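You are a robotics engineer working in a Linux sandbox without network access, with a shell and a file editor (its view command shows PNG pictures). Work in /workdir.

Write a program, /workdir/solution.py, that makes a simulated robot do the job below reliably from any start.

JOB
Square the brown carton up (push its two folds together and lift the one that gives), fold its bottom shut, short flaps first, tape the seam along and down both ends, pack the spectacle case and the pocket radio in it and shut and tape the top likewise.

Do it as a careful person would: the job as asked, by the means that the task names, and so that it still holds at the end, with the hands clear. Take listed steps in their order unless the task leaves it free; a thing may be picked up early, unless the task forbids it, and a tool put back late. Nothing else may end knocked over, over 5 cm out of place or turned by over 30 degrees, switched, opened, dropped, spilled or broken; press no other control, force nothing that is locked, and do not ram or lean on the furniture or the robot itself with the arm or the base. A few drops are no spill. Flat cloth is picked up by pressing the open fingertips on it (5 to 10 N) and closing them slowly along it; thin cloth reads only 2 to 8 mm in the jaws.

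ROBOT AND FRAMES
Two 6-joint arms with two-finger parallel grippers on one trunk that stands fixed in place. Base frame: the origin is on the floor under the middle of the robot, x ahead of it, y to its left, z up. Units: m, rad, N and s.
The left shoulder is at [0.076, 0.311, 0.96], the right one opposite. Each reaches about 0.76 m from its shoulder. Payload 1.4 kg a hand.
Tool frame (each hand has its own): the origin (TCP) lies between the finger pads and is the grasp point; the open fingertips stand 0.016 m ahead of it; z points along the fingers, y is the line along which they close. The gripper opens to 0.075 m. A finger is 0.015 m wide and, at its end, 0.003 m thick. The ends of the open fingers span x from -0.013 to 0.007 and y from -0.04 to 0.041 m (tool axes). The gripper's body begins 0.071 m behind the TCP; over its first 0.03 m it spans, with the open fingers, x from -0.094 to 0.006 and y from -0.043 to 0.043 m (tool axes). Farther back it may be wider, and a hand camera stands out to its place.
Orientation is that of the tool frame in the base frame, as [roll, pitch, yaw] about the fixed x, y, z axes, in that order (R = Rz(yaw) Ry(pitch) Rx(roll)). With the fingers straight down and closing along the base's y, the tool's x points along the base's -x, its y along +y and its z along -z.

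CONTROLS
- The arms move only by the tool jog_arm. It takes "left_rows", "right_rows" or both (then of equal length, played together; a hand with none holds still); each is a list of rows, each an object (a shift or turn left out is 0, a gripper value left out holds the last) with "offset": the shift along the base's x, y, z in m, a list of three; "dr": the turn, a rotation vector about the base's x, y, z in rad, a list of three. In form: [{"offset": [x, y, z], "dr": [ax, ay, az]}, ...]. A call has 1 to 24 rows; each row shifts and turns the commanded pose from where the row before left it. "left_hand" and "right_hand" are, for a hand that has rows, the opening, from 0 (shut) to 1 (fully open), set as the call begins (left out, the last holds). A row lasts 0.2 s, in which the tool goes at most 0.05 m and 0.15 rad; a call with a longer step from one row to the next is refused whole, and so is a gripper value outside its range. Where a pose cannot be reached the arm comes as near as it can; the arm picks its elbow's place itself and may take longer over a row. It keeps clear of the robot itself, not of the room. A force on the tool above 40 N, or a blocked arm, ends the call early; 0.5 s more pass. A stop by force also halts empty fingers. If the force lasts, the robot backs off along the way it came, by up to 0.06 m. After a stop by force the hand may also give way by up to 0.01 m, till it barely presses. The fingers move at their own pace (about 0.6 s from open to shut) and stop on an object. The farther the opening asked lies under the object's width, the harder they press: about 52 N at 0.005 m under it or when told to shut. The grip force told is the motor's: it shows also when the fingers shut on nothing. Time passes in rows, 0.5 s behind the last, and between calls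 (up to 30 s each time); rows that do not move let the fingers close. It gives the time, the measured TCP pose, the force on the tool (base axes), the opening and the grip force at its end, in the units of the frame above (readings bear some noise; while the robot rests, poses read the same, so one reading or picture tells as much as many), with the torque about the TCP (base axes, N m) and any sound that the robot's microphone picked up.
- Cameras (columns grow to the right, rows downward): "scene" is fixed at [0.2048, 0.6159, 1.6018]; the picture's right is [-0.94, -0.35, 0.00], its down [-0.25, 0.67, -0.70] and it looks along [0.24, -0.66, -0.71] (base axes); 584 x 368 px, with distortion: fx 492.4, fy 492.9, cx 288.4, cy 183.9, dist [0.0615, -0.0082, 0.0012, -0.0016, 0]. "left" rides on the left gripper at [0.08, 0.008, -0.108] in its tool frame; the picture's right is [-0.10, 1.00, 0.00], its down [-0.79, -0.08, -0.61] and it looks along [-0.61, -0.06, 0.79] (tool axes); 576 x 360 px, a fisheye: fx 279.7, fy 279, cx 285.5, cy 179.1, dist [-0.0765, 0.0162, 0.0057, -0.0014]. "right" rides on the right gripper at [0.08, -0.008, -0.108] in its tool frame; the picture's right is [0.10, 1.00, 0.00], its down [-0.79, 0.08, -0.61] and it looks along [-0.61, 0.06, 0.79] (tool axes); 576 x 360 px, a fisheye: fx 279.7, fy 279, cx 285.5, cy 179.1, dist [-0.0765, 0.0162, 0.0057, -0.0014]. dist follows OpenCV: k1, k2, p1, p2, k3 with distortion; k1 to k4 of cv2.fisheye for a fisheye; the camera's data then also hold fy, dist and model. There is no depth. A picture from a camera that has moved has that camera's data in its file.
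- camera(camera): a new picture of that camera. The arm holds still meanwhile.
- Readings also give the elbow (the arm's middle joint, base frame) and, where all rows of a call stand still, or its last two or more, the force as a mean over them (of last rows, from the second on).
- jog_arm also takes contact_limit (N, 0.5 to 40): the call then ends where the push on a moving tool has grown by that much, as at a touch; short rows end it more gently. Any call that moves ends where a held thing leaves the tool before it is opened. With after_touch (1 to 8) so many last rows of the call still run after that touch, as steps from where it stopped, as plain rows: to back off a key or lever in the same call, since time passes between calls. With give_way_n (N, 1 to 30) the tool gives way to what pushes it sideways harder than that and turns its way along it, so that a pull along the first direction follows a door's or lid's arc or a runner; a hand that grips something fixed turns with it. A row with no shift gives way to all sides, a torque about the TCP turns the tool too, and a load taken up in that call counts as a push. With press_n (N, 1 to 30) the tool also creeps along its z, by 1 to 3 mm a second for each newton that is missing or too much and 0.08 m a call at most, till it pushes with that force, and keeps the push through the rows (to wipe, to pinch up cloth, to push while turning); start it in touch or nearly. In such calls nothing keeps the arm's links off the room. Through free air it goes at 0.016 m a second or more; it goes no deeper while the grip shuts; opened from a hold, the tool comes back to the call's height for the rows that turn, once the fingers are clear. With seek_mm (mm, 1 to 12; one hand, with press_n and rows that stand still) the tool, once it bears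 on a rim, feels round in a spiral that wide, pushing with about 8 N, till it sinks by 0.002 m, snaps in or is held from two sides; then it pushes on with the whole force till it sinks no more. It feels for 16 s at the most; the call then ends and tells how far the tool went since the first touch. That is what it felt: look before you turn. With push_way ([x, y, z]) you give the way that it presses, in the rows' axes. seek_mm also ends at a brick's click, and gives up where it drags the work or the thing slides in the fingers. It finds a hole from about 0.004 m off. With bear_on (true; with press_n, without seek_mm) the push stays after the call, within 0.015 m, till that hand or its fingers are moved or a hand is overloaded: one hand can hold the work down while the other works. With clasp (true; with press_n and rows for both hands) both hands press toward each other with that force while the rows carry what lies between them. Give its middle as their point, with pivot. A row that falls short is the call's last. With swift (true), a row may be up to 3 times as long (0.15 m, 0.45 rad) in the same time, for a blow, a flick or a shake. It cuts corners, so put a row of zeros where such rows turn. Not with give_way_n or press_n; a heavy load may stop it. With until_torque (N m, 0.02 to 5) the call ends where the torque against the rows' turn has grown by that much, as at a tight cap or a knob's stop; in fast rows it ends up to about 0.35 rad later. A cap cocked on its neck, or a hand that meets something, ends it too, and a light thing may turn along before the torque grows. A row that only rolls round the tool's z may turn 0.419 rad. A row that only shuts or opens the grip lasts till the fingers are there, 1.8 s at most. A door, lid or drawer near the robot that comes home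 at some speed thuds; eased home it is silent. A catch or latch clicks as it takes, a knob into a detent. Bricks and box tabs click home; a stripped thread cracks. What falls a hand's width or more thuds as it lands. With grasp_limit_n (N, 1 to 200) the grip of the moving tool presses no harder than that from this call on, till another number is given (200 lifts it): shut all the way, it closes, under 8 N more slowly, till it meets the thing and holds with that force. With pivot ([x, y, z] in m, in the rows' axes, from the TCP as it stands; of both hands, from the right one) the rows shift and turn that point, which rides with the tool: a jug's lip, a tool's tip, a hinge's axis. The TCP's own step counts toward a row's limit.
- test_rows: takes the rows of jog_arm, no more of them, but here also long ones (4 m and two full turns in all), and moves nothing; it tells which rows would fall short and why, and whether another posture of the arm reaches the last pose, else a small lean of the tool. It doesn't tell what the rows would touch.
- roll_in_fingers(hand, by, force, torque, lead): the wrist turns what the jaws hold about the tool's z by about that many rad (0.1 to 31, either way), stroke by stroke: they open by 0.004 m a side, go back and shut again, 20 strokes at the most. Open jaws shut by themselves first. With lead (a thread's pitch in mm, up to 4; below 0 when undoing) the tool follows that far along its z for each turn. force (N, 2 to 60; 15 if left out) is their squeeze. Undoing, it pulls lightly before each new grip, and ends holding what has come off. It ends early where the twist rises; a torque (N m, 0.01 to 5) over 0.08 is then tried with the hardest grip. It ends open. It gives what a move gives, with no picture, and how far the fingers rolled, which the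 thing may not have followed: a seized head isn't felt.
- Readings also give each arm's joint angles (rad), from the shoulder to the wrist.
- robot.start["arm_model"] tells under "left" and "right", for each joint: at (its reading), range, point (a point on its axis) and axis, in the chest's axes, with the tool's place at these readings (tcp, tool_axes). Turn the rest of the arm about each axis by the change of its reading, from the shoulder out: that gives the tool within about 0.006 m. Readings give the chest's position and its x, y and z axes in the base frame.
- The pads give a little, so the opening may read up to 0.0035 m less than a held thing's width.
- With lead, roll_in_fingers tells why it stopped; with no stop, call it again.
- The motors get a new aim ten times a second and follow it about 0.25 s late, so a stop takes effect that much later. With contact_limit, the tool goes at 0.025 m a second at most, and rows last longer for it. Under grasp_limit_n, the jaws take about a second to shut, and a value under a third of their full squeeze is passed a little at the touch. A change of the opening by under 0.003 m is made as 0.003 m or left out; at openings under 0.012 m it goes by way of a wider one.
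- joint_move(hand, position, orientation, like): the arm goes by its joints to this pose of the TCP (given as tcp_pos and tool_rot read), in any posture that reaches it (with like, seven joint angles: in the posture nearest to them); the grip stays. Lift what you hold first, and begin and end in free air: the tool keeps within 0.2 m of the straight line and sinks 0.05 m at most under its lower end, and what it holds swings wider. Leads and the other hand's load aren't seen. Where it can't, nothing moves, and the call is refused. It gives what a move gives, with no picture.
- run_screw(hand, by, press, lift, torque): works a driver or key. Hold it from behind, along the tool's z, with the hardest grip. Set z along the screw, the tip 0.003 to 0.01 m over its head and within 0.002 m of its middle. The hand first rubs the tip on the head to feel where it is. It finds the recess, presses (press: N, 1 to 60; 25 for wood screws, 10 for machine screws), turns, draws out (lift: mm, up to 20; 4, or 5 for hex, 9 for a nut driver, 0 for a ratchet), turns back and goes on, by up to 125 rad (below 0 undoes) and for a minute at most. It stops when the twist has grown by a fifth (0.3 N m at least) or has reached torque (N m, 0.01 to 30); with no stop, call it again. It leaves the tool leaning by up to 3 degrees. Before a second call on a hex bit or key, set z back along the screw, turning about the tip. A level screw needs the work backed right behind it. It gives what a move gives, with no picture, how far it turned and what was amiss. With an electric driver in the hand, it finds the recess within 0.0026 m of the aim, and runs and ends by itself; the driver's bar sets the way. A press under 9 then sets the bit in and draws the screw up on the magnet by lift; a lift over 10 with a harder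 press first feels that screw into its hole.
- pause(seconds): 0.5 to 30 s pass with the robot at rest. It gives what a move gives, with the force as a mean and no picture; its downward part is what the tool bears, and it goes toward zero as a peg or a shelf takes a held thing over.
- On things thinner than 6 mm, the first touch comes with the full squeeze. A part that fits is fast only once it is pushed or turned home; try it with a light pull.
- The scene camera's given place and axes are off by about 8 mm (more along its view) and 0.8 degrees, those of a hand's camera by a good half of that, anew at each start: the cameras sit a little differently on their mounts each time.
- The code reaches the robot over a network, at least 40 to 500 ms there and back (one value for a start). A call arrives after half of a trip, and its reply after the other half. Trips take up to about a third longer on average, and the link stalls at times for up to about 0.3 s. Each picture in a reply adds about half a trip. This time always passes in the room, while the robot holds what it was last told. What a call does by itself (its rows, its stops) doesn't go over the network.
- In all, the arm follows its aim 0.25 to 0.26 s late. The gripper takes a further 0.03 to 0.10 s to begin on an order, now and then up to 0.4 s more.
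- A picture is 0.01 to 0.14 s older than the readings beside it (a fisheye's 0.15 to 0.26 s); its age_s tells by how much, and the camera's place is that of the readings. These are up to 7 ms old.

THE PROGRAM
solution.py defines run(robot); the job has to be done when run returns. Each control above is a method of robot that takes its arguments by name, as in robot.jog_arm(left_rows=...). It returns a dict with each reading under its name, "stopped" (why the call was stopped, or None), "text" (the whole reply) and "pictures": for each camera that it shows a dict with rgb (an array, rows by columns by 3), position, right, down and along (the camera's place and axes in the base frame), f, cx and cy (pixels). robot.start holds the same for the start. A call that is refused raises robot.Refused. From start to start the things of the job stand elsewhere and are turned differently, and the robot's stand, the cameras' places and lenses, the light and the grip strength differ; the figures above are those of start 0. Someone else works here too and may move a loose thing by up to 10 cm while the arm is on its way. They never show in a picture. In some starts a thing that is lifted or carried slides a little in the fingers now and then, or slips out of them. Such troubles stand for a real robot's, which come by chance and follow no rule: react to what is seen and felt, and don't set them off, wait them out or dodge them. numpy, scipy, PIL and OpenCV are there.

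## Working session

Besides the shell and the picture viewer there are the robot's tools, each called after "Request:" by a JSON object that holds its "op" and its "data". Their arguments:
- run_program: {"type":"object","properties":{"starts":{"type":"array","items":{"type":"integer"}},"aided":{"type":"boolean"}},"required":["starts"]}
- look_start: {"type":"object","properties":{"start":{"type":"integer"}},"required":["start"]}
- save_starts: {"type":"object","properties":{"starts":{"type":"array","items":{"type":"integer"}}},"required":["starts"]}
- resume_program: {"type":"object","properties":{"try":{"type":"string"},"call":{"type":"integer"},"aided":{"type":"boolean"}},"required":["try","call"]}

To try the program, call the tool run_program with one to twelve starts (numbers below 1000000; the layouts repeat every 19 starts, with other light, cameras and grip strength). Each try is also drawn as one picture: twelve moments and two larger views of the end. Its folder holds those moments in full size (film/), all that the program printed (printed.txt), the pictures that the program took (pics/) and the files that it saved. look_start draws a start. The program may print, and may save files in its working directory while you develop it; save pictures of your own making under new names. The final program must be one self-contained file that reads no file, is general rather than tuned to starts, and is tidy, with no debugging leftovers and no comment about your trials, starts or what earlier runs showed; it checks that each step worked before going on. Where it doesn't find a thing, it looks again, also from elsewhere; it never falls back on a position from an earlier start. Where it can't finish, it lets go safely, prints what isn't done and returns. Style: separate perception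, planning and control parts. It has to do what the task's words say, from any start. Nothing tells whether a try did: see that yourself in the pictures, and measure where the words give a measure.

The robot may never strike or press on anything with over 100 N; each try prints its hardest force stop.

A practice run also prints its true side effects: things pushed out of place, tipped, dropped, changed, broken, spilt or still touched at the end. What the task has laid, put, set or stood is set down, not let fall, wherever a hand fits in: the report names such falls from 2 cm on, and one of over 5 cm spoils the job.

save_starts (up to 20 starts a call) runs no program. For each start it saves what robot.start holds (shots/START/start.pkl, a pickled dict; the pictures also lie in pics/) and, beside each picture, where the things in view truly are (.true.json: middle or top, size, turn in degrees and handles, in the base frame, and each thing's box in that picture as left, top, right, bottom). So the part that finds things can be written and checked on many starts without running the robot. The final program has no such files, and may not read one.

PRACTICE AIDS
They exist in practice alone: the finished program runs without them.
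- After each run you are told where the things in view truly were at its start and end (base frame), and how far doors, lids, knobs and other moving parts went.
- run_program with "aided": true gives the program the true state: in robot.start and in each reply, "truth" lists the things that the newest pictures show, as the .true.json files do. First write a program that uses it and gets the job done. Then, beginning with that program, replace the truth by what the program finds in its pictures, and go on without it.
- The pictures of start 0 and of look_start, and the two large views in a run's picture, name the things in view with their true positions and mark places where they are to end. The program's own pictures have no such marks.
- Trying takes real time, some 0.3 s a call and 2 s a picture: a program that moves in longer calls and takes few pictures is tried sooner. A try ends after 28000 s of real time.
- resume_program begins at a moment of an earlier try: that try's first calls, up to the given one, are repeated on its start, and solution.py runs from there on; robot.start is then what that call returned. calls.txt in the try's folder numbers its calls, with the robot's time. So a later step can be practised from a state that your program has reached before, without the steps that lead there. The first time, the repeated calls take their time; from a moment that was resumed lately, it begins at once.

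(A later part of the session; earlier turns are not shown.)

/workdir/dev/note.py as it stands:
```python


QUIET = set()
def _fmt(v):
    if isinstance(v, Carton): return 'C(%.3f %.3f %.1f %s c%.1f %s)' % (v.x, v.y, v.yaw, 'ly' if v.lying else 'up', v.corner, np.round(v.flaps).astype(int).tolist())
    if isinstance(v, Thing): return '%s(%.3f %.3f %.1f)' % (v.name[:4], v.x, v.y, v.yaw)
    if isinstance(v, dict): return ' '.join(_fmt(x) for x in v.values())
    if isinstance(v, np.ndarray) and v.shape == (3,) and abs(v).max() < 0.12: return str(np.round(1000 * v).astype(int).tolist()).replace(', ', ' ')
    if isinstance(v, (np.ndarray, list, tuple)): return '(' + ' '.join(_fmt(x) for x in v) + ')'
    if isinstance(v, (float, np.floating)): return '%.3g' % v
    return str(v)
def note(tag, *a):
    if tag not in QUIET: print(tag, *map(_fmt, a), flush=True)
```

```bash
cd /workdir; sed -n 291,546p dev/src/7_skills.py
```

```text
        self.clasp(way, outcome, [0.06, *np.linspace(0, 1, 9)[1:], 1], 12.0, -np.pi / 2 * self.world.carton.along)

    # -------------------------------------------------------------------------------------------------------- folding
    def fold(self, *choices):
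        """Of several choices of strokes for the hands, makes the easiest; the fingertips stay on the flaps."""
        def plan(carton):
            others = {OTHER[hand]: self.arms.spheres(hand) for hand in self.holding}
            strokes, axes = easiest_strokes(carton, choices, self.world.surroundings(), others)
            return {hand: Aim(strokes[hand].touch(carton, 0, 0.025)[0], axes[hand](0)) for hand in strokes}, (strokes, axes)

        def aim(hand, bend, off=0.0):
            point, normal = strokes[hand].touch(carton, bend, off)
            turn = axes[hand](bend / full_bend(carton, {hand: strokes[hand]}))
            return Aim(point, turn, strokes[hand].force(carton, bend) * (off == 0), tip_toward(turn, -normal))

        strokes, axes = self.approach(Carton.name, plan, 0.0)
        carton = self.world.carton
        full = full_bend(carton, strokes)
        self.arms.reach({hand: aim(hand, 0, 0.012) for hand in strokes}, within=0.004)
        bends = [0, *np.linspace(0, full, 2 + int(full / 11)), full + 2]
        for first, last in zip(bends, bends[1:]):
            errors = self.arms.sweep(lambda bend: {hand: aim(hand, bend) for hand in strokes}, np.linspace(first, last, 4)[1:])
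            for hand, stroke in strokes.items():
                self.arms.learn(hand, errors[hand] * UP * stroke.holds(carton, last))
                reached = min(last, full_bend(carton, {hand: stroke}))
                back = [aim(hand, bend, 0.001).moved(0.012 * UP) for bend in np.linspace(reached, reached / 3, 10)]
                rise = (carton.centre[2] + 0.142 - back[-1].point[2]) * UP - 0.025 * back[-1].axes[:, 2] * [1, 1, 0]
                self.holding[hand] = back + [back[-1].moved(rise)]
            lag = max(errors[hand] @ stroke.touch(carton, last)[1] for hand, stroke in strokes.items())
            note('fold', last, lag * 1000, *errors.values(), *(self.arms.reading[hand + '_force'] for hand in strokes))
            if lag > 0.015:
                raise Trouble('a flap does not fold')
        self.world.put(carton.folded({stroke.wall: stroke.angle for stroke in strokes.values()}))

    def crease(self, wall):
        """Bends a long flap in so far that it stays over the short flaps' edges."""
        def plan(carton):
            creasing = Creasing(carton, wall).choose_slant(self.world.surroundings(), self.arms.spheres('right'))
            return {'left': creasing.aim(carton.flaps[wall], 0.06)}, creasing.slant

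        arms, slant = self.arms, self.approach(Carton.name, plan, Creasing.GAP)
        creasing, start = Creasing(self.world.carton, wall, slant), self.world.carton.flaps[wall]
        arms.reach({'left': creasing.aim(start, 0.045)}, within=0.004)
        arms.reach({'left': creasing.aim(start)}, 0.012, 0.004)
        arms.grip('left', 0.0, 7, grasp_limit_n=40)
        note('crease', 0, arms.gap('left'))
        self.feel_pinch('flap')
        angles = np.linspace(start, Creasing.DEEPEST, 7)
        for first, last in zip(angles, [*angles[1:], angles[-1]]):
            errors = arms.track(lambda angle: {'left': creasing.aim(angle, force=-3 * cos(angle) * UP)},
                                np.linspace(first, last, 4)[1:])
            lag = np.degrees(norm(turn_between(arms.pose('left')[1], creasing.aim(last).axes)))
            note('crease', last, arms.gap('left'), errors, lag, arms.reading['left_force'])
        arms.wait(4)
        note('peek', 'creased')
        arms.sweep(lambda angle: {'left': creasing.aim(angle)}, np.linspace(Creasing.DEEPEST, Creasing.RESTING, 6))
        arms.grip('left', 0.02, grasp_limit_n=200)
        arms.send({'left': [creasing.aim(Creasing.RESTING, back) for back in (0.01, 0.06)]})
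        self.world.put(self.world.carton.folded({wall: Creasing.RESTING}))

    def let_go(self, *hands):
        """Takes the hands off what they hold, back the way they came."""
        self.arms.send({hand: self.holding.pop(hand) for hand in hands})

    # ------------------------------------------------------------------------------------------- taking and laying down
    def take(self, hand, grasp, squeeze, rise):
        """Grips a thing and lifts it."""
        def plan(thing):
            skewed = grasp.skewed(hand, thing, self.world.obstacles(thing.name))[0]
            return {hand: skewed.before(thing)}, skewed

        kind = grasp.kind
        skewed, thing = self.approach(kind.name, plan, grasp.opening), self.world.things[kind.name]
        self.arms.reach({hand: skewed.before(thing, 0.05)})
        self.arms.reach({hand: skewed.on(thing)}, 0.012, 0.004)
        self.arms.grip(hand, 0.0, 8, grasp_limit_n=squeeze)
        note('gap', self.arms.gap(hand))
        if abs(self.arms.gap(hand) - kind.width) > 0.006:
            raise Trouble(f'the {kind.name} is not in the fingers as it should be')
        self.arms.load[hand], self.taken[hand] = grasp, thing
        del self.world.things[kind.name]
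        self.arms.track(lambda up: {hand: skewed.on(thing, up)}, [0, 0.015, 0.03], 0.01)
        self.arms.send({hand: [skewed.on(thing, rise)]})
        return thing

    def lay(self, hand, thing, grasp):
        """Lowers the thing in the hand on to its place from a little above that, and opens the fingers."""
        self.arms.reach({hand: grasp.on(thing, 0.015)}, 0.012, 0.004)
        self.arms.send({hand: [grasp.on(thing), grasp.on(thing, 0, -thing.WEIGHT * UP)]}, 0.005)
        self.arms.load[hand] = None
        self.arms.send({hand: [grasp.on(thing, -0.002)]}, 0.005)
        self.arms.grip(hand, thing.width + (0.03 if isinstance(thing, Gun) else 0.01))
        self.world.put(thing)
        self.arms.send({hand: [grasp.on(thing, 0.01), grasp.on(thing, 0.08)]}, 0.015)

    def lay_back(self, hand):
        """Lays the thing in the hand down where it was taken."""
        thing = self.taken[hand]
        grasp = self.arms.load[hand].skewed(hand, thing, self.world.obstacles())[0]
        self.go({hand: grasp.on(thing, 0.08)})
        self.lay(hand, thing, grasp)

    def move_gun(self, plan, *places):
        """Carries the tape gun low over the table, in a grasp that also suits these places, to where a plan has it."""
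        if self.arms.load['right']:
            self.lay_back('right')
        carrying = carrying_for([self.world.things[Gun.name], *places], self.world)
        gun = self.take('right', carrying, 200, 0.03)
        target, start = plan(gun, carrying), self.arms.aim['right']
        skew = turn_between(carrying.on(gun).axes, start.axes)

        def aims_at(share):
            tcp, axes = carrying.on(gun.toward(target, share), 0.03).pose()
            return {'right': Aim(tcp, turned(skew * (1 - share)) @ axes, at=ZERO)}

        self.arms.track(aims_at, np.linspace(0, 1, 9))
        self.lay('right', target, carrying)
        if self.check(Gun.name).apart(target) > 0.03:
            raise Trouble('the tape gun does not lie where it should')

    def slide_tray(self, target):
        """Pinches the tray's rim and slides the tray to a place, with what is in it."""
        def plan(tray):
            pinch = pinch_for([tray, target], self.world)[0]
            return {'left': pinch.on(tray, 0.09)}, pinch

        arms, pinch = self.arms, self.approach(Tray.name, plan, RIM_PINCHES[0].opening)
        tray = self.world.things[Tray.name]
        arms.reach({'left': pinch.on(tray, 0.025)})
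        arms.send({'left': [pinch.on(tray, 0.004), pinch.on(tray, 0, -3 * UP)]}, 0.006)
        arms.grip('left', 0.0, 7, grasp_limit_n=200)
        note('rim', arms.gap('left'), arms.point('left', pinch.on(tray).at) - tray.centre)
        self.feel_pinch('rim')
        for item in self.world.items:
            self.world.put(tray.carries(item, target), item)
        self.world.put(target, tray)
        for first, last in pairwise([*np.linspace(0, 1, 2 + int(tray.apart(target) / 0.025)), 1]):
            errors = arms.track(lambda share: {'left': pinch.on(tray.toward(target, share))},
                                np.linspace(first, last, 4)[1:], feel=UP)
            note('slide', last, errors, arms.gap('left'), arms.reading['left_force'])
        arms.grip('left', 0.02)
        arms.send({'left': [pinch.on(target, 0.01), pinch.on(target, 0.09)]}, 0.015)

    def stand_in_carton(self):
        """Stands the item in the left hand in its place in the carton."""
        packing, grasp = self.packing, self.arms.load['left']
        self.approach(Carton.name, lambda carton: ({'left': grasp.on(packing.way(carton)[0])}, None), None)
        over, within, there = packing.way(self.world.carton)
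        for aim in (grasp.on(over), grasp.on(within), grasp.on(there, 0.055)):
            self.arms.reach({'left': aim}, within=0.004)
        self.lay('left', there, grasp)
        del self.world.things[there.name]
        note('peek', 'packed')
        self.arms.send({'left': [grasp.on(within), grasp.on(over)]})
        note('peek', 'packed')

    # --------------------------------------------------------------------------------------------------------- taping
    def sight_gun(self):
        """Holds the tape gun beyond the carton's right end and looks how it sits in the fingers."""
        carton = self.world.carton
        self.go({'right': Seam(carton, self.arms.load['right']).rolling(0.19, 0.05, 80)})
        for back, aside, up in ((0.08, 0.0, 0.2), (0.05, -0.08, 0.16), (0.12, 0.05, 0.25)):
            eye = carton.top - back * carton.along + aside * carton.across + up * UP
            target = carton.top + 0.17 * carton.along + 0.1 * UP
            self.go({'left': viewpoint('left', target, eye, self.world.obstacles(), self.arms.spheres('right'))}, OPEN)
            if self.eyes.locate_load('right', self.eyes.shoot(('left', 'scene'))):
                return
        raise Trouble('the tape gun is not to be seen in the fingers')

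    def press_shut(self):
        """Presses both long flaps down with the left hand's open fingers, and keeps them there."""
        self.approach(Carton.name, lambda carton: ({'left': Seam(carton).pressing(0.075)}, None), 0.05)
        arms, carton, seam = self.arms, self.world.carton, Seam(self.world.carton)
        arms.reach({'left': seam.pressing(0.055)})
        for up, force in ((0.04, 1), (0.025, 5), (0.007, 8)):
            arms.send({'left': [seam.pressing(up, -force * UP)] * 2}, 0.01)
        error = arms.send({'left': [seam.pressing(0.003, 1.5 * seam.along - 11 * UP).bearable('left', 0.095)]})['left']
        note('pressing', error @ seam.carton.axes)
        self.holding['left'] = [seam.pressing(0, -4 * UP), seam.pressing(0.02), seam.pressing(0.03).moved(-0.04 * seam.along)]
        self.world.put(carton.folded(dict.fromkeys(range(4), 90)), carton)
        if abs(error[2]) > 0.012:
            raise Trouble('the long flaps do not shut')

    def start_tape(self, roller):
        """Sticks the tape low on the right end wall, and draws it up and over the edge."""
        along, wall, over, low = roller.seam.along, Seam.WALL, Seam.OVER, Seam.LOW
        roller.roll((0.18, 0.03, 80), (0.17, -0.02, 80), step=0.02)
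        for push in (4.5, 5.5, 6.5):
            roller.roll_each([(place, low, 80) for place in (0.155, 0.145, 0.135)], step=0.02)
            sounds = roller.roll_each([(wall, low, 80, -force) for force in (2, 3.5, push)], feel=along, step=0.007)
            sounds += roller.roll_each([(wall, up, 80, -push, 1) for up in (-0.035, -0.022)], feel=along)
            if 'rip' in sounds and 'snap' not in sounds:
                break
            roller.roll((wall, -0.022, 80), (0.155, -0.022, 80))
        else:
            raise Trouble('the tape does not stick')
        sounds = roller.roll((wall, -0.01, 80, -4.5, 1), feel=along)
        sounds += roller.roll((wall, -0.005, 80, -2, 1), (wall, 0.004, 80, -1, 1), (0.119, over, 80, -1, 0),
                              (0.105, over, 80, -1, -2), (0.1, over, 80, -1, -4), feel=UP)
        return sounds + roller.roll_each([(place, over, 79, -1, -6) for place in (0.085, 0.07)], feel=UP)

    def run_tape(self, roller):
        """Draws the tape along the seam and down the left end wall; the left hand makes way and holds from the side."""
        seam, wall, over = roller.seam, Seam.WALL, Seam.OVER
        steadying = Seam(self.world.carton, seam.grasp).steadying(self.world.surroundings())
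        self.let_go('left')
        self.go({'left': steadying.moved(seam.aside)}, 0.0)
        dips = ((0.06, 70), (0.045, 61), (0.03, 52), (0.005, 45), (-0.02, 40), (-0.045, 37), (-0.07, 35))
        sounds = roller.roll_each([(place, over, dip, -1, -7) for place, dip in dips], feel=UP)
        self.arms.reach({'left': steadying.moved(0.02 * UP)}, within=0.01)
        self.arms.send({'left': [steadying.moved(ZERO, -force * UP).bearable('left', 0.095) for force in (2, 10)]}, 0.01)
        self.holding['left'] = [steadying, steadying.moved(0.02 * UP), steadying.moved(seam.aside + 0.02 * UP)]
        sounds += roller.roll_each([(-0.09, over, 33, -1, -5), (-0.105, over, 31, -1, -5)], feel=UP)
        sounds += roller.roll((-0.11, over, 30, -1, -2), (-0.12, 0.011, 30, -1, -1), (-0.128, 0.002, 29, 0, -1),
                              (-0.127, -0.008, 28, 1, -1))
        pushes = ((-0.01, 3), (-0.02, 4.5), (-0.033, 4.5))
        return sounds + roller.roll_each([(-wall, up, 28, push, -1) for up, push in pushes], feel=seam.along)

    def cut_tape(self, roller):
        """Tilts the tape gun on the left end wall till its blade cuts the tape, and takes it just off the wall."""
        wall, low = Seam.WALL, Seam.LOW
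        stations = [(low, 28, 4.5), *((low, dip, 3.5) for dip in (36, 44, 52, 58)), (low + 0.012, 60, 2), (-0.02, 62, 1)]
        for up, dip, push in stations:
            if 'snap' in roller.roll((-wall, up, dip, push, -1), feel=roller.seam.along):
                roller.roll((-wall, up, dip), (-wall - 0.012, up, dip))
                return
        if 'snap' not in roller.roll((-wall, up, dip), (-0.15, -0.04, 60), (-0.16, 0.02, 60)):
            raise Trouble('the tape is not cut')

    def tape(self):
        """Draws tape from the gun in the right hand up the carton's right end, along its seam and down its left end."""
        self.sight_gun()
        self.press_shut()
        roller = Roller(self.arms, Seam(self.world.carton, self.arms.load['right']))
        sounds = self.start_tape(roller) + self.run_tape(roller)
        self.cut_tape(roller)
        self.tape_laid = 'snap' not in sounds
        self.let_go('left')
        roller.roll((-0.15, -0.02, 50), (-0.15, 0.05, 50))
        if not self.tape_laid:
            raise Trouble('the tape has parted on the way')

    def is_taped(self):
        """Looks whether the flaps stay shut and tape covers the whole seam."""
        for offset in ((-0.17, 0.2, 0.24), (-0.08, 0.14, 0.3)):
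            for hand in HANDS:
                self.go({hand: self.lookout(hand, self.world.carton, offset)})
            views = self.eyes.shoot()
            if self.eyes.locate(Carton.name, views):
                seen, taped = taped_spots([self.eyes.calibration.correct(view) for view in views], self.world.carton)
                note('taped', ''.join('T' if t else 'x' if s else '.' for s, t in zip(seen, taped)))
                if min(self.world.carton.flaps[NEAR:]) > 75 and taped.sum() >= max(seen.sum() - 1, 8):
                    return True
        return False
```

```bash
cd /workdir; cat dev/src/6_control.py
```

```text
# ======================================================================================================================
# Control
# ======================================================================================================================
class Arms:
    """Drives the soft arms. Their commands lead the aims by what the wanted force, the load and friction take."""
    MOST_BIAS, MOST_LEAD = np.array([0.04, 0.04, 0.04, 0.1, 0.1, 0.1]), 0.115

    def __init__(self, robot, calibration):
        self.robot, self.calibration, self.reading = robot, calibration, robot.start
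        self.command = {hand: read_pose(self.reading, hand) for hand in HANDS}
        self.aim = {hand: Aim(*self.pose(hand), at=ZERO) for hand in HANDS}
        self.bias = {hand: np.zeros(6) for hand in HANDS}
        self.load = {hand: None for hand in HANDS}
        self.sounds = ''

    def pose(self, hand):
        offsets, shift = self.calibration.offsets(hand)
        tcp, axes = ARMS[hand].pose(read_joints(self.reading, hand) + offsets)
        return tcp + shift, axes

    def point(self, hand, at=TIP):
        tcp, axes = self.pose(hand)
        return tcp + axes @ at

    def joints(self, hand):
        return ARMS[hand].solve(*self.pose(hand))[0]

    def gap(self, hand):
        return self.reading[hand + '_finger_gap']

    def shape(self, hand, gap=0.0):
        """Spheres round the hand and what it carries, in the tool frame."""
        return self.load[hand].shape() if self.load[hand] else hand_spheres(max(gap, self.gap(hand)))

    def spheres(self, hand):
        return ARMS[hand].spheres(self.joints(hand), self.shape(hand))

    def held(self, hand):
        return self.load[hand].held(*self.pose(hand))

    def call(self, control, **arguments):
        try:
            reply = getattr(self.robot, control)(**arguments)
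        except self.robot.Refused as refusal:
            raise Trouble(f'the robot refused a call: {refusal}') from None
        if 'left_tcp_pos' in reply:
            self.reading = reply
        self.sounds += str(reply.get('heard', ''))
        return reply

    def wait(self, seconds):
        self.call('pause', seconds=seconds)

    def relax(self, hand):
        """Makes the pose that the hand is in its command."""
        self.command[hand] = read_pose(self.reading, hand)
        self.call('joint_move', hand=hand, position=list(self.reading[hand + '_tcp_pos']),
                  orientation=list(self.reading[hand + '_tool_rot']), like=list(self.reading[hand + '_joint angles']))

    def follow(self, paths, step, **options):
        """Takes the commands of the hands through their lists of poses, in rows of at most `step`."""
        rows = {hand: [] for hand in paths}
        last = {hand: self.command[hand] for hand in paths}
        for poses in zip(*paths.values()):
            moves = [(tcp - last[hand][0], turn_between(last[hand][1], axes)) for hand, (tcp, axes) in zip(paths, poses)]
            count = int(max(max(norm(shift) / step, norm(turn) / 0.145) for shift, turn in moves)) + 1
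            for hand, (shift, turn) in zip(paths, moves):
                rows[hand] += [{'offset': (shift / count).tolist(), 'dr': (turn / count).tolist()}] * count
            last = dict(zip(paths, poses))
        for first in range(0, max(map(len, rows.values())), 24):
            reply = self.call('jog_arm', **{hand + '_rows': rows[hand][first:first + 24] for hand in rows}, **options)
            if reply['stopped']:
                self.command = {hand: read_pose(self.reading, hand) for hand in HANDS}
                raise Trouble(reply['stopped'])
            if any('out of reach' in key for key in reply):
                for hand in paths:
                    self.relax(hand)
                raise Trouble('a pose was out of reach')
        self.command.update(last)

    def lead(self, hand, aim):
        """The command that brings the tool to an aim."""
        arm, load = ARMS[hand], self.load[hand]
        offsets, shift = self.calibration.offsets(hand)
        q = arm.solve(*aim.moved(-shift).pose())[0]
        ahead = self.bias[hand] - offsets + arm.lead(q, aim.at, aim.bearable(hand, self.MOST_LEAD).force)
        if load:
            ahead = ahead + arm.lead(q, load.in_tool(load.kind.MASS_CENTRE), load.kind.WEIGHT * UP)
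        return arm.pose(np.clip(q + ahead, arm.LOW + 0.01, arm.HIGH - 0.01))

    def send(self, aims, step=0.02, **options):
        """Moves each hand through its list of aims. Gives how far each is off its last aim."""
        self.aim.update({hand: path[-1] for hand, path in aims.items()})
        self.follow({hand: [self.lead(hand, aim) for aim in path] for hand, path in aims.items()}, step, **options)
        return {hand: self.point(hand, path[-1].at) - path[-1].point for hand, path in aims.items()}

    def learn(self, hand, excused=ZERO):
        """Takes most of the hand's error into its commands, but for the part that is due to what it touches."""
        wanted = ARMS[hand].solve(*self.aim[hand].moved(excused).pose())[0]
        self.bias[hand] = np.clip(self.bias[hand] + 0.7 * (wanted - self.joints(hand)), -self.MOST_BIAS, self.MOST_BIAS)

    def sweep(self, aims_at, values, step=0.02):
        """Moves the hands through the aims that a function gives them for each of the values."""
        stations = [aims_at(value) for value in values]
        return self.send({hand: [aims[hand] for aims in stations] for hand in stations[0]}, step)

    def track(self, aims_at, values, step=0.02, feel=ZERO):
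        """Sweeps and learns; in the direction `feel` the hands' places are left to what they touch."""
        errors = self.sweep(aims_at, values, step)
        for hand, error in errors.items():
            self.learn(hand, feel * (error @ feel))
        return errors

    def reach(self, aims, step=0.02, within=0.003):
        """Goes straight to one aim for each hand, in free air, and trims."""
        for _ in range(3):
            errors = self.track(lambda _: aims, range(2), step)
            if max(norm(error) for error in errors.values()) < within:
                break

    def grip(self, hand, gap, rows=5, **options):
        self.follow({hand: [self.command[hand]] * rows}, 0.01, **{hand + '_hand': gap / OPEN}, **options)

    def travel(self, hand, aim, boxes, gap=None):
        """Goes to an aim round the boxes and the other arm, slowly where they are near. The fingers go to `gap`."""
        arm, here, shape, other = ARMS[hand], self.joints(hand), self.shape(hand, gap or 0.0), self.spheres(OTHER[hand])
        goal, margin = arm.solve(*aim.pose())
        way = route(arm, here, goal, shape, boxes, other)
        if margin < 0 or way is None:
            raise Trouble(f'the {hand} hand finds no way to {aim.point.round(2)}')
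        joints = np.vstack([np.linspace(first, last, 150) for first, last in zip([here, *way], way)])
        tcp, axes = arm.pose(joints)
        moves = np.maximum(norm(np.diff(tcp, axis=0)), 0.3 * norm(turn_between(axes[:-1], axes[1:])))
        free = room(arm.spheres(joints[1:], shape), boxes, other).min(-1)
        rows = np.cumsum(moves / np.clip(0.55 * free, 0.014, 0.037))
        path = [Aim(tcp[k], axes[k], at=ZERO) for k in np.searchsorted(rows, np.arange(1, rows[-1]))]
        self.bias[hand] = np.zeros(6)
        self.send({hand: path + [aim]}, 0.048, **({} if gap is None else {hand + '_hand': gap / OPEN}))


class Roller:
    """Runs the tape gun's roller over a carton by feel. `felt` is how far the carton has proved to be off its place."""

    def __init__(self, arms, seam):
        self.arms, self.seam, self.felt = arms, seam, ZERO

    def roll(self, *stations, feel=ZERO, step=0.01):
        """Rolls through the stations, feeling for the carton in the direction `feel`. Gives the sounds on the way."""
        def aims_at(station):
            aim = self.seam.rolling(*station)
            return {'right': aim.moved(self.felt, aim.force)}

        self.arms.sounds = ''
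        error = self.arms.track(aims_at, stations * (2 if len(stations) == 1 else 1), step, feel)['right']
        self.felt = np.clip(self.felt + feel * np.clip(error @ feel, -0.008, 0.008), -0.025, 0.025)
        note('roll', stations[-1], error @ self.seam.carton.axes, self.felt @ self.seam.carton.axes, self.arms.sounds)
        return self.arms.sounds

    def roll_each(self, stations, **options):
        return ''.join(self.roll(station, **options) for station in stations)


class Eyes:
    """Takes the pictures and keeps the world up to date with them."""

    def __init__(self, arms, world):
        self.arms, self.world, self.calibration, self.tints = arms, world, arms.calibration, {}

    def view(self, name, picture, reading):
        joints = {hand: read_joints(reading, hand) for hand in HANDS}
        robot = np.vstack([ARMS[hand].spheres(joints[hand], hand_spheres(reading[hand + '_finger_gap'])) for hand in HANDS])
        view = View(name, picture, joints.get(name), robot, self.tints.get(name))
        self.tints[name] = view.tint
        return self.calibration.correct(view)

    def shoot(self, names=HANDS + ('scene',)):
        self.arms.wait(0.5)
        return [self.view(name, self.arms.call('camera', camera=name)['pictures'][name], self.arms.reading)
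                for name in names]

    def first_views(self):
        """New views and those from the start; the open fingers in them tell where the hands' cameras sit."""
        start = self.arms.robot.start
        views = self.shoot()
        views += [self.view(name, picture, start) for name, picture in start['pictures'].items()]
        for hand in HANDS:
            self.calibration.mount[hand] = mount_shift(hand, [view for view in views if view.name == hand])
        return [self.calibration.correct(view) for view in views]

    def survey(self, views):
        """Looks for all things anywhere on the table. Tells whether those of the job were found."""
        things = [search(views, Carton(0.48, -0.2, -90, corner=2), (0.2, 0.35, 90))[0],
                  search(views, Gun(0.48, -0.45, 0), (0.2, 0.45, 180))[0]]
        for view in views:
            if view.name in HANDS:
                align(view, things)
        sightings = self.calibration.fit(views, things, [], (14, 10, 7, 5, 3, 3))
        self.calibration.learn(sightings[0])
        things = [sighting.thing for sighting in sightings]
        views = [self.calibration.correct(view) for view in views]
        radio = search(views, Radio(0.48, 0.15, 0), (0.2, 0.3, 90))[0]
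        things += [radio, search(views, Case(radio.x, radio.y, radio.yaw), (0.2, 0.2, 90))[0]]
        sightings = self.calibration.fit(views, things, [])
        self.calibration.learn(sightings[0])
        carton, gun, radio, case = (sighting.thing for sighting in sightings)
        tray = search(views, Tray(*(radio.place + case.place)[:2] / 2, case.yaw), (0.06, 0.06, 30))[0]
        leaflet = search(views, Leaflet(0.7, -0.15, -90), (0.18, 0.3, 40))[0]
        carton = carton.at(carton.place, wrap(carton.yaw + 90, 180) - 90)
        for thing in (carton, gun.at(gun.place, wrap(gun.yaw)), radio, case, tray, leaflet):
            self.world.put(thing)
        self.world.front = table_edge(views, np.array([0.05, -0.5, 0]), heading(0), 0.6 * heading(90))[0]
        corner = np.array([self.world.front + 0.02, tray.y + 0.62, 0])
        self.world.left = table_edge(views, corner, heading(-90), 0.15 * heading(0))[1]
        note('survey', [s.agreement for s in sightings], self.world.things, self.world.front, self.world.left)
        return all(sighting.agreement > 0.45 for sighting in sightings)

    def sighting(self, views, guess, screens, spread=None):
        """Fits a thing to the views, after a search within a spread if one is given."""
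        views = [self.calibration.correct(view) for view in views]
        guess = search(views, guess, spread)[0] if spread else guess
        return self.calibration.fit(views, [guess], screens, (20, 14, 9, 6, 4, 3))[0]

    def locate(self, name, views):
        """Fits a thing where it should be, else near there, in each state that it may be in. Tells if it was found."""
        guesses, screens = (self.world.things[name], *self.world.otherwise[name]), self.world.obstacles(name)
        screens += [box for hand in HANDS if self.arms.load[hand] for box in self.arms.held(hand).parts()]
        found = []
        for spread in (None, (0.12, 0.12, 35)):
            found += [self.sighting(views, guess, screens, spread) for guess in guesses]
            best = max(found, key=lambda sighting: sighting.agreement * (sighting.doubt < 0.009))
            note('locate', name, found[-len(guesses):])
            if best.agreement > 0.78:
                break
        if best.agreement < 0.55 or best.doubt >= 0.009:
            return False
        self.calibration.learn(best)
        self.world.put(best.thing)
        return True

    def locate_load(self, hand, views):
        """Finds how a thing sits in the fingers. Tells whether it was seen."""
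        reaches = (30, 20, 14, 9, 6, 4, 3)
        held, agreement, _, _ = self.calibration.fit(views, [self.arms.held(hand)], self.world.obstacles(), reaches)[0]
        tcp, axes = self.arms.pose(hand)
        note('load', agreement, (tcp - held.centre) @ held.axes - self.arms.load[hand].point, np.degrees(turn_between(held.axes.T @ axes, self.arms.load[hand].axes)))
        if agreement > 0.5:
            self.arms.load[hand] = Grasp(held.kind, (tcp - held.centre) @ held.axes, held.axes.T @ axes)
        return agreement > 0.5
```

```bash
cd /workdir; cat dev/src/3_things.py
```

```text
# ======================================================================================================================
# The things' models
# ======================================================================================================================
CARD = 0.0033
HALF_LENGTH, HALF_WIDTH, HALF_HEIGHT, FLAP = 0.11, 0.075, 0.0456, 0.0764
END, SIDE, RIM = HALF_LENGTH + CARD, HALF_WIDTH + CARD, HALF_HEIGHT + CARD
LEFT, RIGHT, NEAR, FAR = range(4)
OUTWARD = np.array([(-1.0, 0, 0), (1.0, 0, 0), (0, -1.0, 0), (0, 1.0, 0)])
HINGE_HEIGHT = np.array([0.0416, 0.0416, HALF_HEIGHT, HALF_HEIGHT])


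@dataclass(frozen=True)
class Thing:
    """Something on the table. It is made of boxes (`parts`) with rounded edges and shows in one `colour`.

    `leeway` is how far each of its parameters may be off. `probes` are points in its own level frame, each set with
    the colour that it shows.
    """
    x: float
    y: float
    yaw: float

    rounding = 0.0
    leeway = (0.05, 0.05, 20.0)

    @property
    def place(self):
        return np.array([self.x, self.y, 0.0])

    @property
    def along(self):
        return heading(self.yaw)

    @property
    def across(self):
        return heading(self.yaw + 90)

    @property
    def axes(self):
        return yawed(self.yaw)

    def at(self, place, yaw):
        return replace(self, x=place[0], y=place[1], yaw=yaw)

    def toward(self, other, share):
        return self.at(self.place + share * (other.place - self.place), self.yaw + share * (other.yaw - self.yaw))

    def apart(self, other):
        """How far the other lies from this one, a degree of turn counting as two millimetres."""
        return np.hypot(norm(other.place - self.place), 0.002 * (other.yaw - self.yaw))

    def varied(self, by):
        return replace(self, x=self.x + by[0], y=self.y + by[1], yaw=self.yaw + by[2])

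    def hull(self):
        return self.parts()


def lattice(xs, ys, z):
    return np.array([(x, y, z) for x in xs for y in ys])


def ring(half_x, half_y, z):
    return np.vstack([lattice(np.linspace(-half_x, half_x, 7), (-half_y, half_y), z),
                      lattice((-half_x, half_x), np.linspace(-half_y, half_y, 6)[1:-1], z)])


@dataclass(frozen=True)
class Carton(Thing):
    """The carton, standing or lying on a long wall with one mouth toward the robot.

    Its x axis runs along it to the right, its z axis out of the upper (or near) mouth. `corner` is the angle between
    its walls, `flaps` are the angles by which the flaps of that mouth are folded in, `shut` tells of the other mouth.
    """
    lying: bool = True
    corner: float = 90.0
    flaps: tuple = (0.0, 0.0, 0.0, 0.0)
    shut: bool = False

    name, colour = 'carton', 'brown'

    @property
    def leeway(self):
        corner = 0.1 if self.shut else 12.0 if self.lying and self.corner > 6 else 2.0
        return (0.05, 0.05, 20.0, corner) + (1.0 if self.lying else 10.0,) * 4

    def varied(self, by):
        return replace(super().varied(by), corner=self.corner + by[3], flaps=tuple(np.add(self.flaps, by[4:])))

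    def probes(self):
        corners = lattice((-0.85, 0, 0.85), (-0.88, 0, 0.88), 0)
        return [(np.vstack([b.centre + corners * b.half @ b.axes.T for b in self.at(ZERO, 0).parts()]), 'brown')]

    @property
    def axes(self):
        return yawed(self.yaw) @ about(0, np.pi / 2 * self.lying)

    @property
    def depth(self):
        """From the middle to the lower (or far) end."""
        return RIM if self.shut else HALF_HEIGHT + FLAP

    @property
    def centre(self):
        standing = CARD + HALF_WIDTH * sin(self.corner) if self.lying else self.depth
        return self.place + (TABLE + standing) * UP

    @property
    def top(self):
        return self.centre + RIM * UP

    def folded(self, angles):
        """The carton with some of its flaps, given by wall, at other angles."""
        return replace(self, flaps=tuple(angles.get(wall, angle) for wall, angle in enumerate(self.flaps)))

    def hinge(self, wall):
        """The middle of a wall's inner face and that face's outward normal, in the carton's own frame."""
        slant = np.array([cos(self.corner), sin(self.corner), 0.0])
        if wall in (NEAR, FAR):
            return OUTWARD[wall][1] * HALF_WIDTH * slant, OUTWARD[wall]
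        return OUTWARD[wall] * HALF_LENGTH, OUTWARD[wall][0] * np.cross(slant, UP)

    def flap(self, wall, angle, mouth=1):
        """A flap's hinge, its direction from there and its outer face's normal, in the carton's own frame."""
        middle, out = self.hinge(wall)
        way = mouth * UP * cos(angle) - out * sin(angle)
        return middle + mouth * HINGE_HEIGHT[wall] * UP, way, out * cos(angle) + mouth * UP * sin(angle)

    def on_flap(self, wall, angle, reach, side=0.0):
        """A point on a flap's outer face, `reach` from the hinge and `side` along it, and the face's normal."""
        hinge, way, normal = self.flap(wall, angle)
        point = hinge + reach * way + CARD * normal + side * np.array([wall >= NEAR, wall < NEAR, 0])
        return self.centre + self.axes @ point, self.axes @ normal

    def own_parts(self):
        """For each wall: the wall, its upper flap and its lower one."""
        boxes = []
        for wall in range(4):
            middle, out = self.hinge(wall)
            half = HALF_WIDTH if wall < NEAR else HALF_LENGTH
            boxes.append(Box(middle + out * CARD / 2, frame(out, UP), np.array([HINGE_HEIGHT[wall], half, CARD / 2])))
            for mouth, angle in ((1, self.flaps[wall]), (-1, 90 * self.shut)):
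                hinge, way, normal = self.flap(wall, angle, mouth)
                boxes.append(Box(hinge + way * FLAP / 2 + normal * CARD / 2, frame(normal, way),
                                 np.array([FLAP / 2, half - 0.002, CARD / 2])))
        return boxes

    def parts(self):
        return placed(self.own_parts(), self.centre, self.axes)

    def hull(self):
        rise = HALF_HEIGHT + CARD + FLAP * max(cos(min(self.flaps)), 0)
        half = np.array([END + HALF_WIDTH * abs(cos(self.corner)), HALF_WIDTH * sin(self.corner) + CARD,
                         (rise + self.depth) / 2])
        return placed([Box((rise - self.depth) / 2 * UP, np.eye(3), half)], self.centre, self.axes)


@dataclass(frozen=True)
class Item(Thing):
    """A block-shaped thing that stands on a surface at height `base`; its x axis is its long one."""
    base: float = TABLE + 0.004
    lean: float = 0.0

    WEIGHT, MASS_CENTRE = 1.2, ZERO

    @property
    def centre(self):
        return self.place + (self.base + self.half[2]) * UP

    @property
    def axes(self):
        return yawed(self.yaw) @ about(0, np.radians(self.lean))

    @classmethod
    def own_spheres(cls):
        length, width, height = cls.half
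        radius = min(width, height)
        corners = np.vstack([lattice(np.linspace(-1, 1, 4), (-1, 1), z) for z in (-1, 1)]) * np.subtract(cls.half, radius)
        return np.unique(np.column_stack([corners, np.full(len(corners), radius)]), axis=0)

    @classmethod
    def own_parts(cls):
        return [Box(ZERO, np.eye(3), np.array(cls.half))]

    def parts(self):
        return placed(self.own_parts(), self.centre, self.axes)

    def probes(self):
        top = lattice(np.linspace(-0.88, 0.88, 9), (-0.6, 0, 0.6), 2) * self.half
        return [(top + (self.base - 0.4 * self.rounding) * UP, self.colour)]


class Case(Item):
    name, colour, half, rounding, width = 'spectacle case', 'red', (0.075, 0.026, 0.018), 0.0115, 0.052


class Radio(Item):
    name, colour, half, rounding, width = 'pocket radio', 'blue', (0.05, 0.015, 0.0285), 0.004, 0.03


class Tray(Thing):
    """The shallow tray in which the items lie. Its x axis is its long one; `width` is that of its rim."""
    name, colour, width = 'tray', 'black', 0.004

    @property
    def centre(self):
        return self.place + (TABLE + 0.007) * UP

    def parts(self):
        return [Box(self.centre, self.axes, np.array([0.11, 0.08, 0.007]))]

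    def probes(self):
        return [(ring(0.103, 0.073, TABLE + 0.01), 'dark'), (ring(0.123, 0.093, TABLE + 0.005), 'table')]

    def carries(self, item, there):
        """Where an item in the tray is when the tray has been moved to another place."""
        turn = there.yaw - self.yaw
        return item.at(there.place + yawed(turn) @ (item.place - self.place), item.yaw + turn)


class Leaflet(Thing):
    """The folded sheet that stands behind the work like a tent; its origin is the middle of its front foot."""
    name = 'leaflet'

    def parts(self):
        face = Box(np.array([0, 0.052, TABLE + 0.131]), about(0, np.radians(-20)), np.array([0.21, 0.004, 0.141]))
        return placed([face, span((-0.21, 0.09, TABLE), (0.21, 0.193, TABLE + 0.265))], self.place, yawed(self.yaw))

    def probes(self):
        def on_face(xs, rises):
            return np.array([(x, 0.364 * rise, TABLE + rise) for x in xs for rise in rises])

        margin = [on_face(np.linspace(-0.2, 0.2, 11), [0.008]), on_face((-0.202, 0.202), np.linspace(0.03, 0.24, 6))]
        drawings = on_face(np.add.outer((-0.145, -0.045, 0.055, 0.155), (-0.01, 0.01)).ravel(), (0.055, 0.07, 0.16, 0.175))
        beside = [lattice(np.linspace(-0.2, 0.2, 11), [-0.015], TABLE), lattice((-0.23, 0.23), (0, 0.04, 0.08), TABLE)]
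        return [(np.vstack(margin), 'paper'), (drawings, 'brown'), (np.vstack(beside), 'worktop')]


class Gun(Thing):
    """The tape gun on its side. Its origin is where it is gripped, its x axis runs along the handle to the roller."""
    name, colour, rounding, width = 'tape gun', 'bright', 0.001, 0.022

    HEIGHT, WEIGHT = 0.021, 5.0
    ROLL, ROLL_RADIUS = np.array([0.111, 0.027, 0.009]), 0.053
    ROLLER, ROLLER_RADIUS = np.array([0.216, -0.032, 0.008]), 0.012
    MASS_CENTRE = np.array([0.085, 0.018, 0.008])
    HANDLE = span((-0.079, -0.011, -0.007), (0.043, 0.011, 0.023))
    RUN = Box(np.array([0.184, 0.003, 0.008]), yawed(-62), np.array([0.054, 0.0012, 0.024]))

    @property
    def centre(self):
        return self.place + (TABLE + self.HEIGHT) * UP

    @classmethod
    def own_parts(cls):
        """The handle, the tape's run to the roller, and the roll as a twelve-sided prism."""
        half = np.array([cls.ROLL_RADIUS * 0.983, cls.ROLL_RADIUS * 0.263 + 0.002, 0.026])
        return [cls.HANDLE, cls.RUN] + [Box(cls.ROLL, yawed(a), half) for a in range(0, 180, 30)]

    @classmethod
    def own_spheres(cls):
        spheres = [(x, 0, z, 0.014) for x in (-0.068, -0.035, 0, 0.035) for z in (-0.004, 0.02)]
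        spheres += [(*(cls.ROLL + 0.028 * heading(a)), 0.031) for a in range(0, 360, 60)]
        nose = ((0.216, -0.032), (0.193, -0.012), (0.17, -0.002))
        return np.array(spheres + [(x, y, z, 0.013) for x, y in nose for z in (-0.009, 0.025)])

    def parts(self):
        return placed(self.own_parts(), self.centre, self.axes)

    def probes(self):
        top = self.ROLL + (TABLE + self.HEIGHT + 0.026) * UP
        circle = np.array([heading(a) for a in range(0, 360, 30)])
        handle = lattice(np.linspace(-0.072, 0.036, 8), (-0.005, 0.005), TABLE + self.HEIGHT + 0.018)
        return [(np.vstack([handle, top + 0.022 * circle]), 'red'), (top + 0.044 * circle, 'brown')]

    def hull(self):
        body = [self.HANDLE, Box(self.ROLL, np.eye(3), np.array([0.05, 0.05, 0.029])),
                span((0.14, -0.044, -0.021), (0.228, 0.01, 0.035))]
        return placed(body, self.centre, self.axes)


class Held:
    """A kind of thing between fingers that close along its y axis. It can slide there, and pivot about that axis."""
    leeway = (0.015, 0.004, 0.008, 1.5, 10.0, 1.5)

    def __init__(self, kind, centre, axes):
        self.kind, self.centre, self.axes = kind, centre, axes
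        self.colour, self.rounding = kind.colour, kind.rounding

    def varied(self, by):
        return Held(self.kind, self.centre + self.axes @ by[:3], self.axes @ turned(np.radians(by[3:])))

    def parts(self):
        return placed(self.kind.own_parts(), self.centre, self.axes)


class World:
    """What is known of the table: the things on it by name, its front and left edges, and the places to be kept free.

    After a move that may have failed, a thing has other states in which it may be, until it is seen again.
    """

    def __init__(self):
        self.things, self.otherwise, self.front, self.left, self.reserved = {}, {}, None, None, []

    @property
    def carton(self):
        return self.things[Carton.name]

    @property
    def items(self):
        return [thing for thing in self.things.values() if isinstance(thing, Item)]

    def put(self, thing, *otherwise):
        self.things[thing.name], self.otherwise[thing.name] = thing, otherwise

    def obstacles(self, *without):
        return [box for name, thing in self.things.items() if name not in without for box in thing.hull()]

    def surroundings(self, *without):
        """All obstacles but the carton."""
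        return self.obstacles(Carton.name, *without)
```

```bash
cd /workdir; cat dev/off.py; cat dev/dry.sh; cat dev/lay3.py | head -50; ls runs/077_start3
```

```text
# offline: all src + hook helpers
import sys,glob,pickle,json,time
OFFLINE=1
for f in sorted(glob.glob('/workdir/dev/src/*.py'))+['/workdir/dev/note.py','/workdir/dev/hook.py']: exec(compile(open(f).read(),f,'exec'))
def looks(r): return pickle.load(open(glob.glob(f'/workdir/runs/{r}*/looks.pkl')[0],'rb'))
def state(r,c): return thaw(pickle.load(open(glob.glob(f'/workdir/runs/{r}*/state_{c}.pkl')[0],'rb')))
from PIL import Image
def views_of(r, look):
    """rebuild the View objects of a logged look"""
    d = glob.glob(f'/workdir/runs/{r}*/')[0]; files = sorted(glob.glob(d + 'pics/*.png'), key=lambda f: int(os.path.basename(f).split('_')[0]))
    calls = [l.split() for l in open(d + 'calls.txt') if l.strip().endswith('camera')]; calls = [int(c[0]) for c in calls]
    files = [f for f in files if int(os.path.basename(f).split('_')[0]) > 0]
    of = dict(zip(calls[::-1], files[::-1])); cal = thaw(look['cal']); out = []
    for raw in look['views']:
        f = of[raw['call']] if raw['call'] else d + 'pics/000_%s.png' % raw['name']
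        assert raw['name'] in f, (f, raw['name'], raw['call'])
        pic = dict(raw['lens'], rgb=np.array(Image.open(f).convert('RGB'))); J = {h: read_joints(raw['reading'], h) for h in HANDS}
        v = View(raw['name'], pic, J.get(raw['name']), np.vstack([ARMS[h].spheres(J[h], raw['shapes'][h]) for h in HANDS]), raw['tint']); v.raw = raw; v.file = f
        out.append(cal.correct(v))
    return out, cal
def cal_pose(cal, reading, hand):
    o, s = cal.offsets(hand); t, a = ARMS[hand].pose(read_joints(reading, hand) + o); return t + s, a
def draw(view, things, scale=2, screens=(), reach=4):
    I = cv2.resize(view.lens['rgb'][..., ::-1], None, fx=scale, fy=scale, interpolation=cv2.INTER_CUBIC)
    for th, col in zip(things, ((255, 255, 0), (255, 0, 255), (0, 255, 255))):
        B = th.parts(); m = edge_marks(B)
        for p in view.project(mark_points(B, *m[:2])):
            if abs(p).max() < 2000: cv2.circle(I, tuple(np.round(scale * (p + .5) - .5).astype(int)), 0, col)
    if things and reach:
        for p in match_outline(view, things[0], edge_marks(core_of(things[0])), list(screens), reach).pixels: cv2.circle(I, tuple(np.round(scale * (p + .5) - .5).astype(int)), 1, (0, 255, 0))
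    return I
#!/bin/bash
cd /workdir/dev; a=(); b=(); i=0; for s in "$@"; do if ((i++%2)); then b+=($s); else a+=($s); fi; done
export OMP_NUM_THREADS=1 OPENBLAS_NUM_THREADS=1
python dry.py ${a[@]} > /tmp/d1.txt 2>&1 & python dry.py ${b[@]} > /tmp/d2.txt 2>&1; wait
cat /tmp/d1.txt /tmp/d2.txt | sed 's/attitude left /L/; s/attitude right /R/; s/ place//; s/^ *//' | grep -v '^[LR]1\.[0-9]*$' | uniq | tr '\n' ';' | sed 's/=====/\n=====/g'; echo
exec(open('/workdir/dev/off.py').read())
L=pickle.load(open('layouts.pkl','rb'))
K={'carton':lambda *a:Carton(*a,corner=2.0),'tape gun':Gun,'spectacle case':Case,'pocket radio':Radio,'tray':Tray,'leaflet':Leaflet}
def world(s):
    W=World()
    for k,v in L[s].items():
        if k in('front','left'): setattr(W,k,v)
        else: W.put(K[k](*v))
    return W
def px(p): return (int(130+ (-p[1]-0.2)*200), int(190-(p[0]-0.1)*200))
def sketch(W,label,extra=()):
    I=np.full((200,260,3),255,np.uint8); cv2.line(I,px((W.front,.5)),px((W.front,-.9)),(0,0,0)); cv2.putText(I,label,(2,12),0,.45,(0,0,0))
    for h in HANDS: cv2.circle(I,px(ARMS[h].base+[.04,0,0]),3,(0,0,255),-1)
    for t,col in [(t,(90,90,90)) for t in W.things.values()]+list(extra):
        for b in t.hull():
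            P=b.centre+np.array([[a,c,d] for a in(-1,1) for c in(-1,1) for d in (-1,1)])*b.half@b.axes.T
            cv2.polylines(I,[cv2.convexHull(np.array([px(p) for p in P]))],True,col)
    return I
def sheet(S,name,cols=5):
    S=S+[0*S[0]+255]*(-len(S)%cols); cv2.imwrite(name,np.vstack([np.hstack(S[i:i+cols]) for i in range(0,len(S),cols)]))
calls.txt
detail.txt
film
film.png
looks.pkl
pics
printed.txt
solution.py
state_0.pkl
state_114.pkl
state_139.pkl
state_253.pkl
state_275.pkl
state_362.pkl
state_37.pkl
state_410.pkl
state_437.pkl
state_525.pkl
state_6.pkl
```

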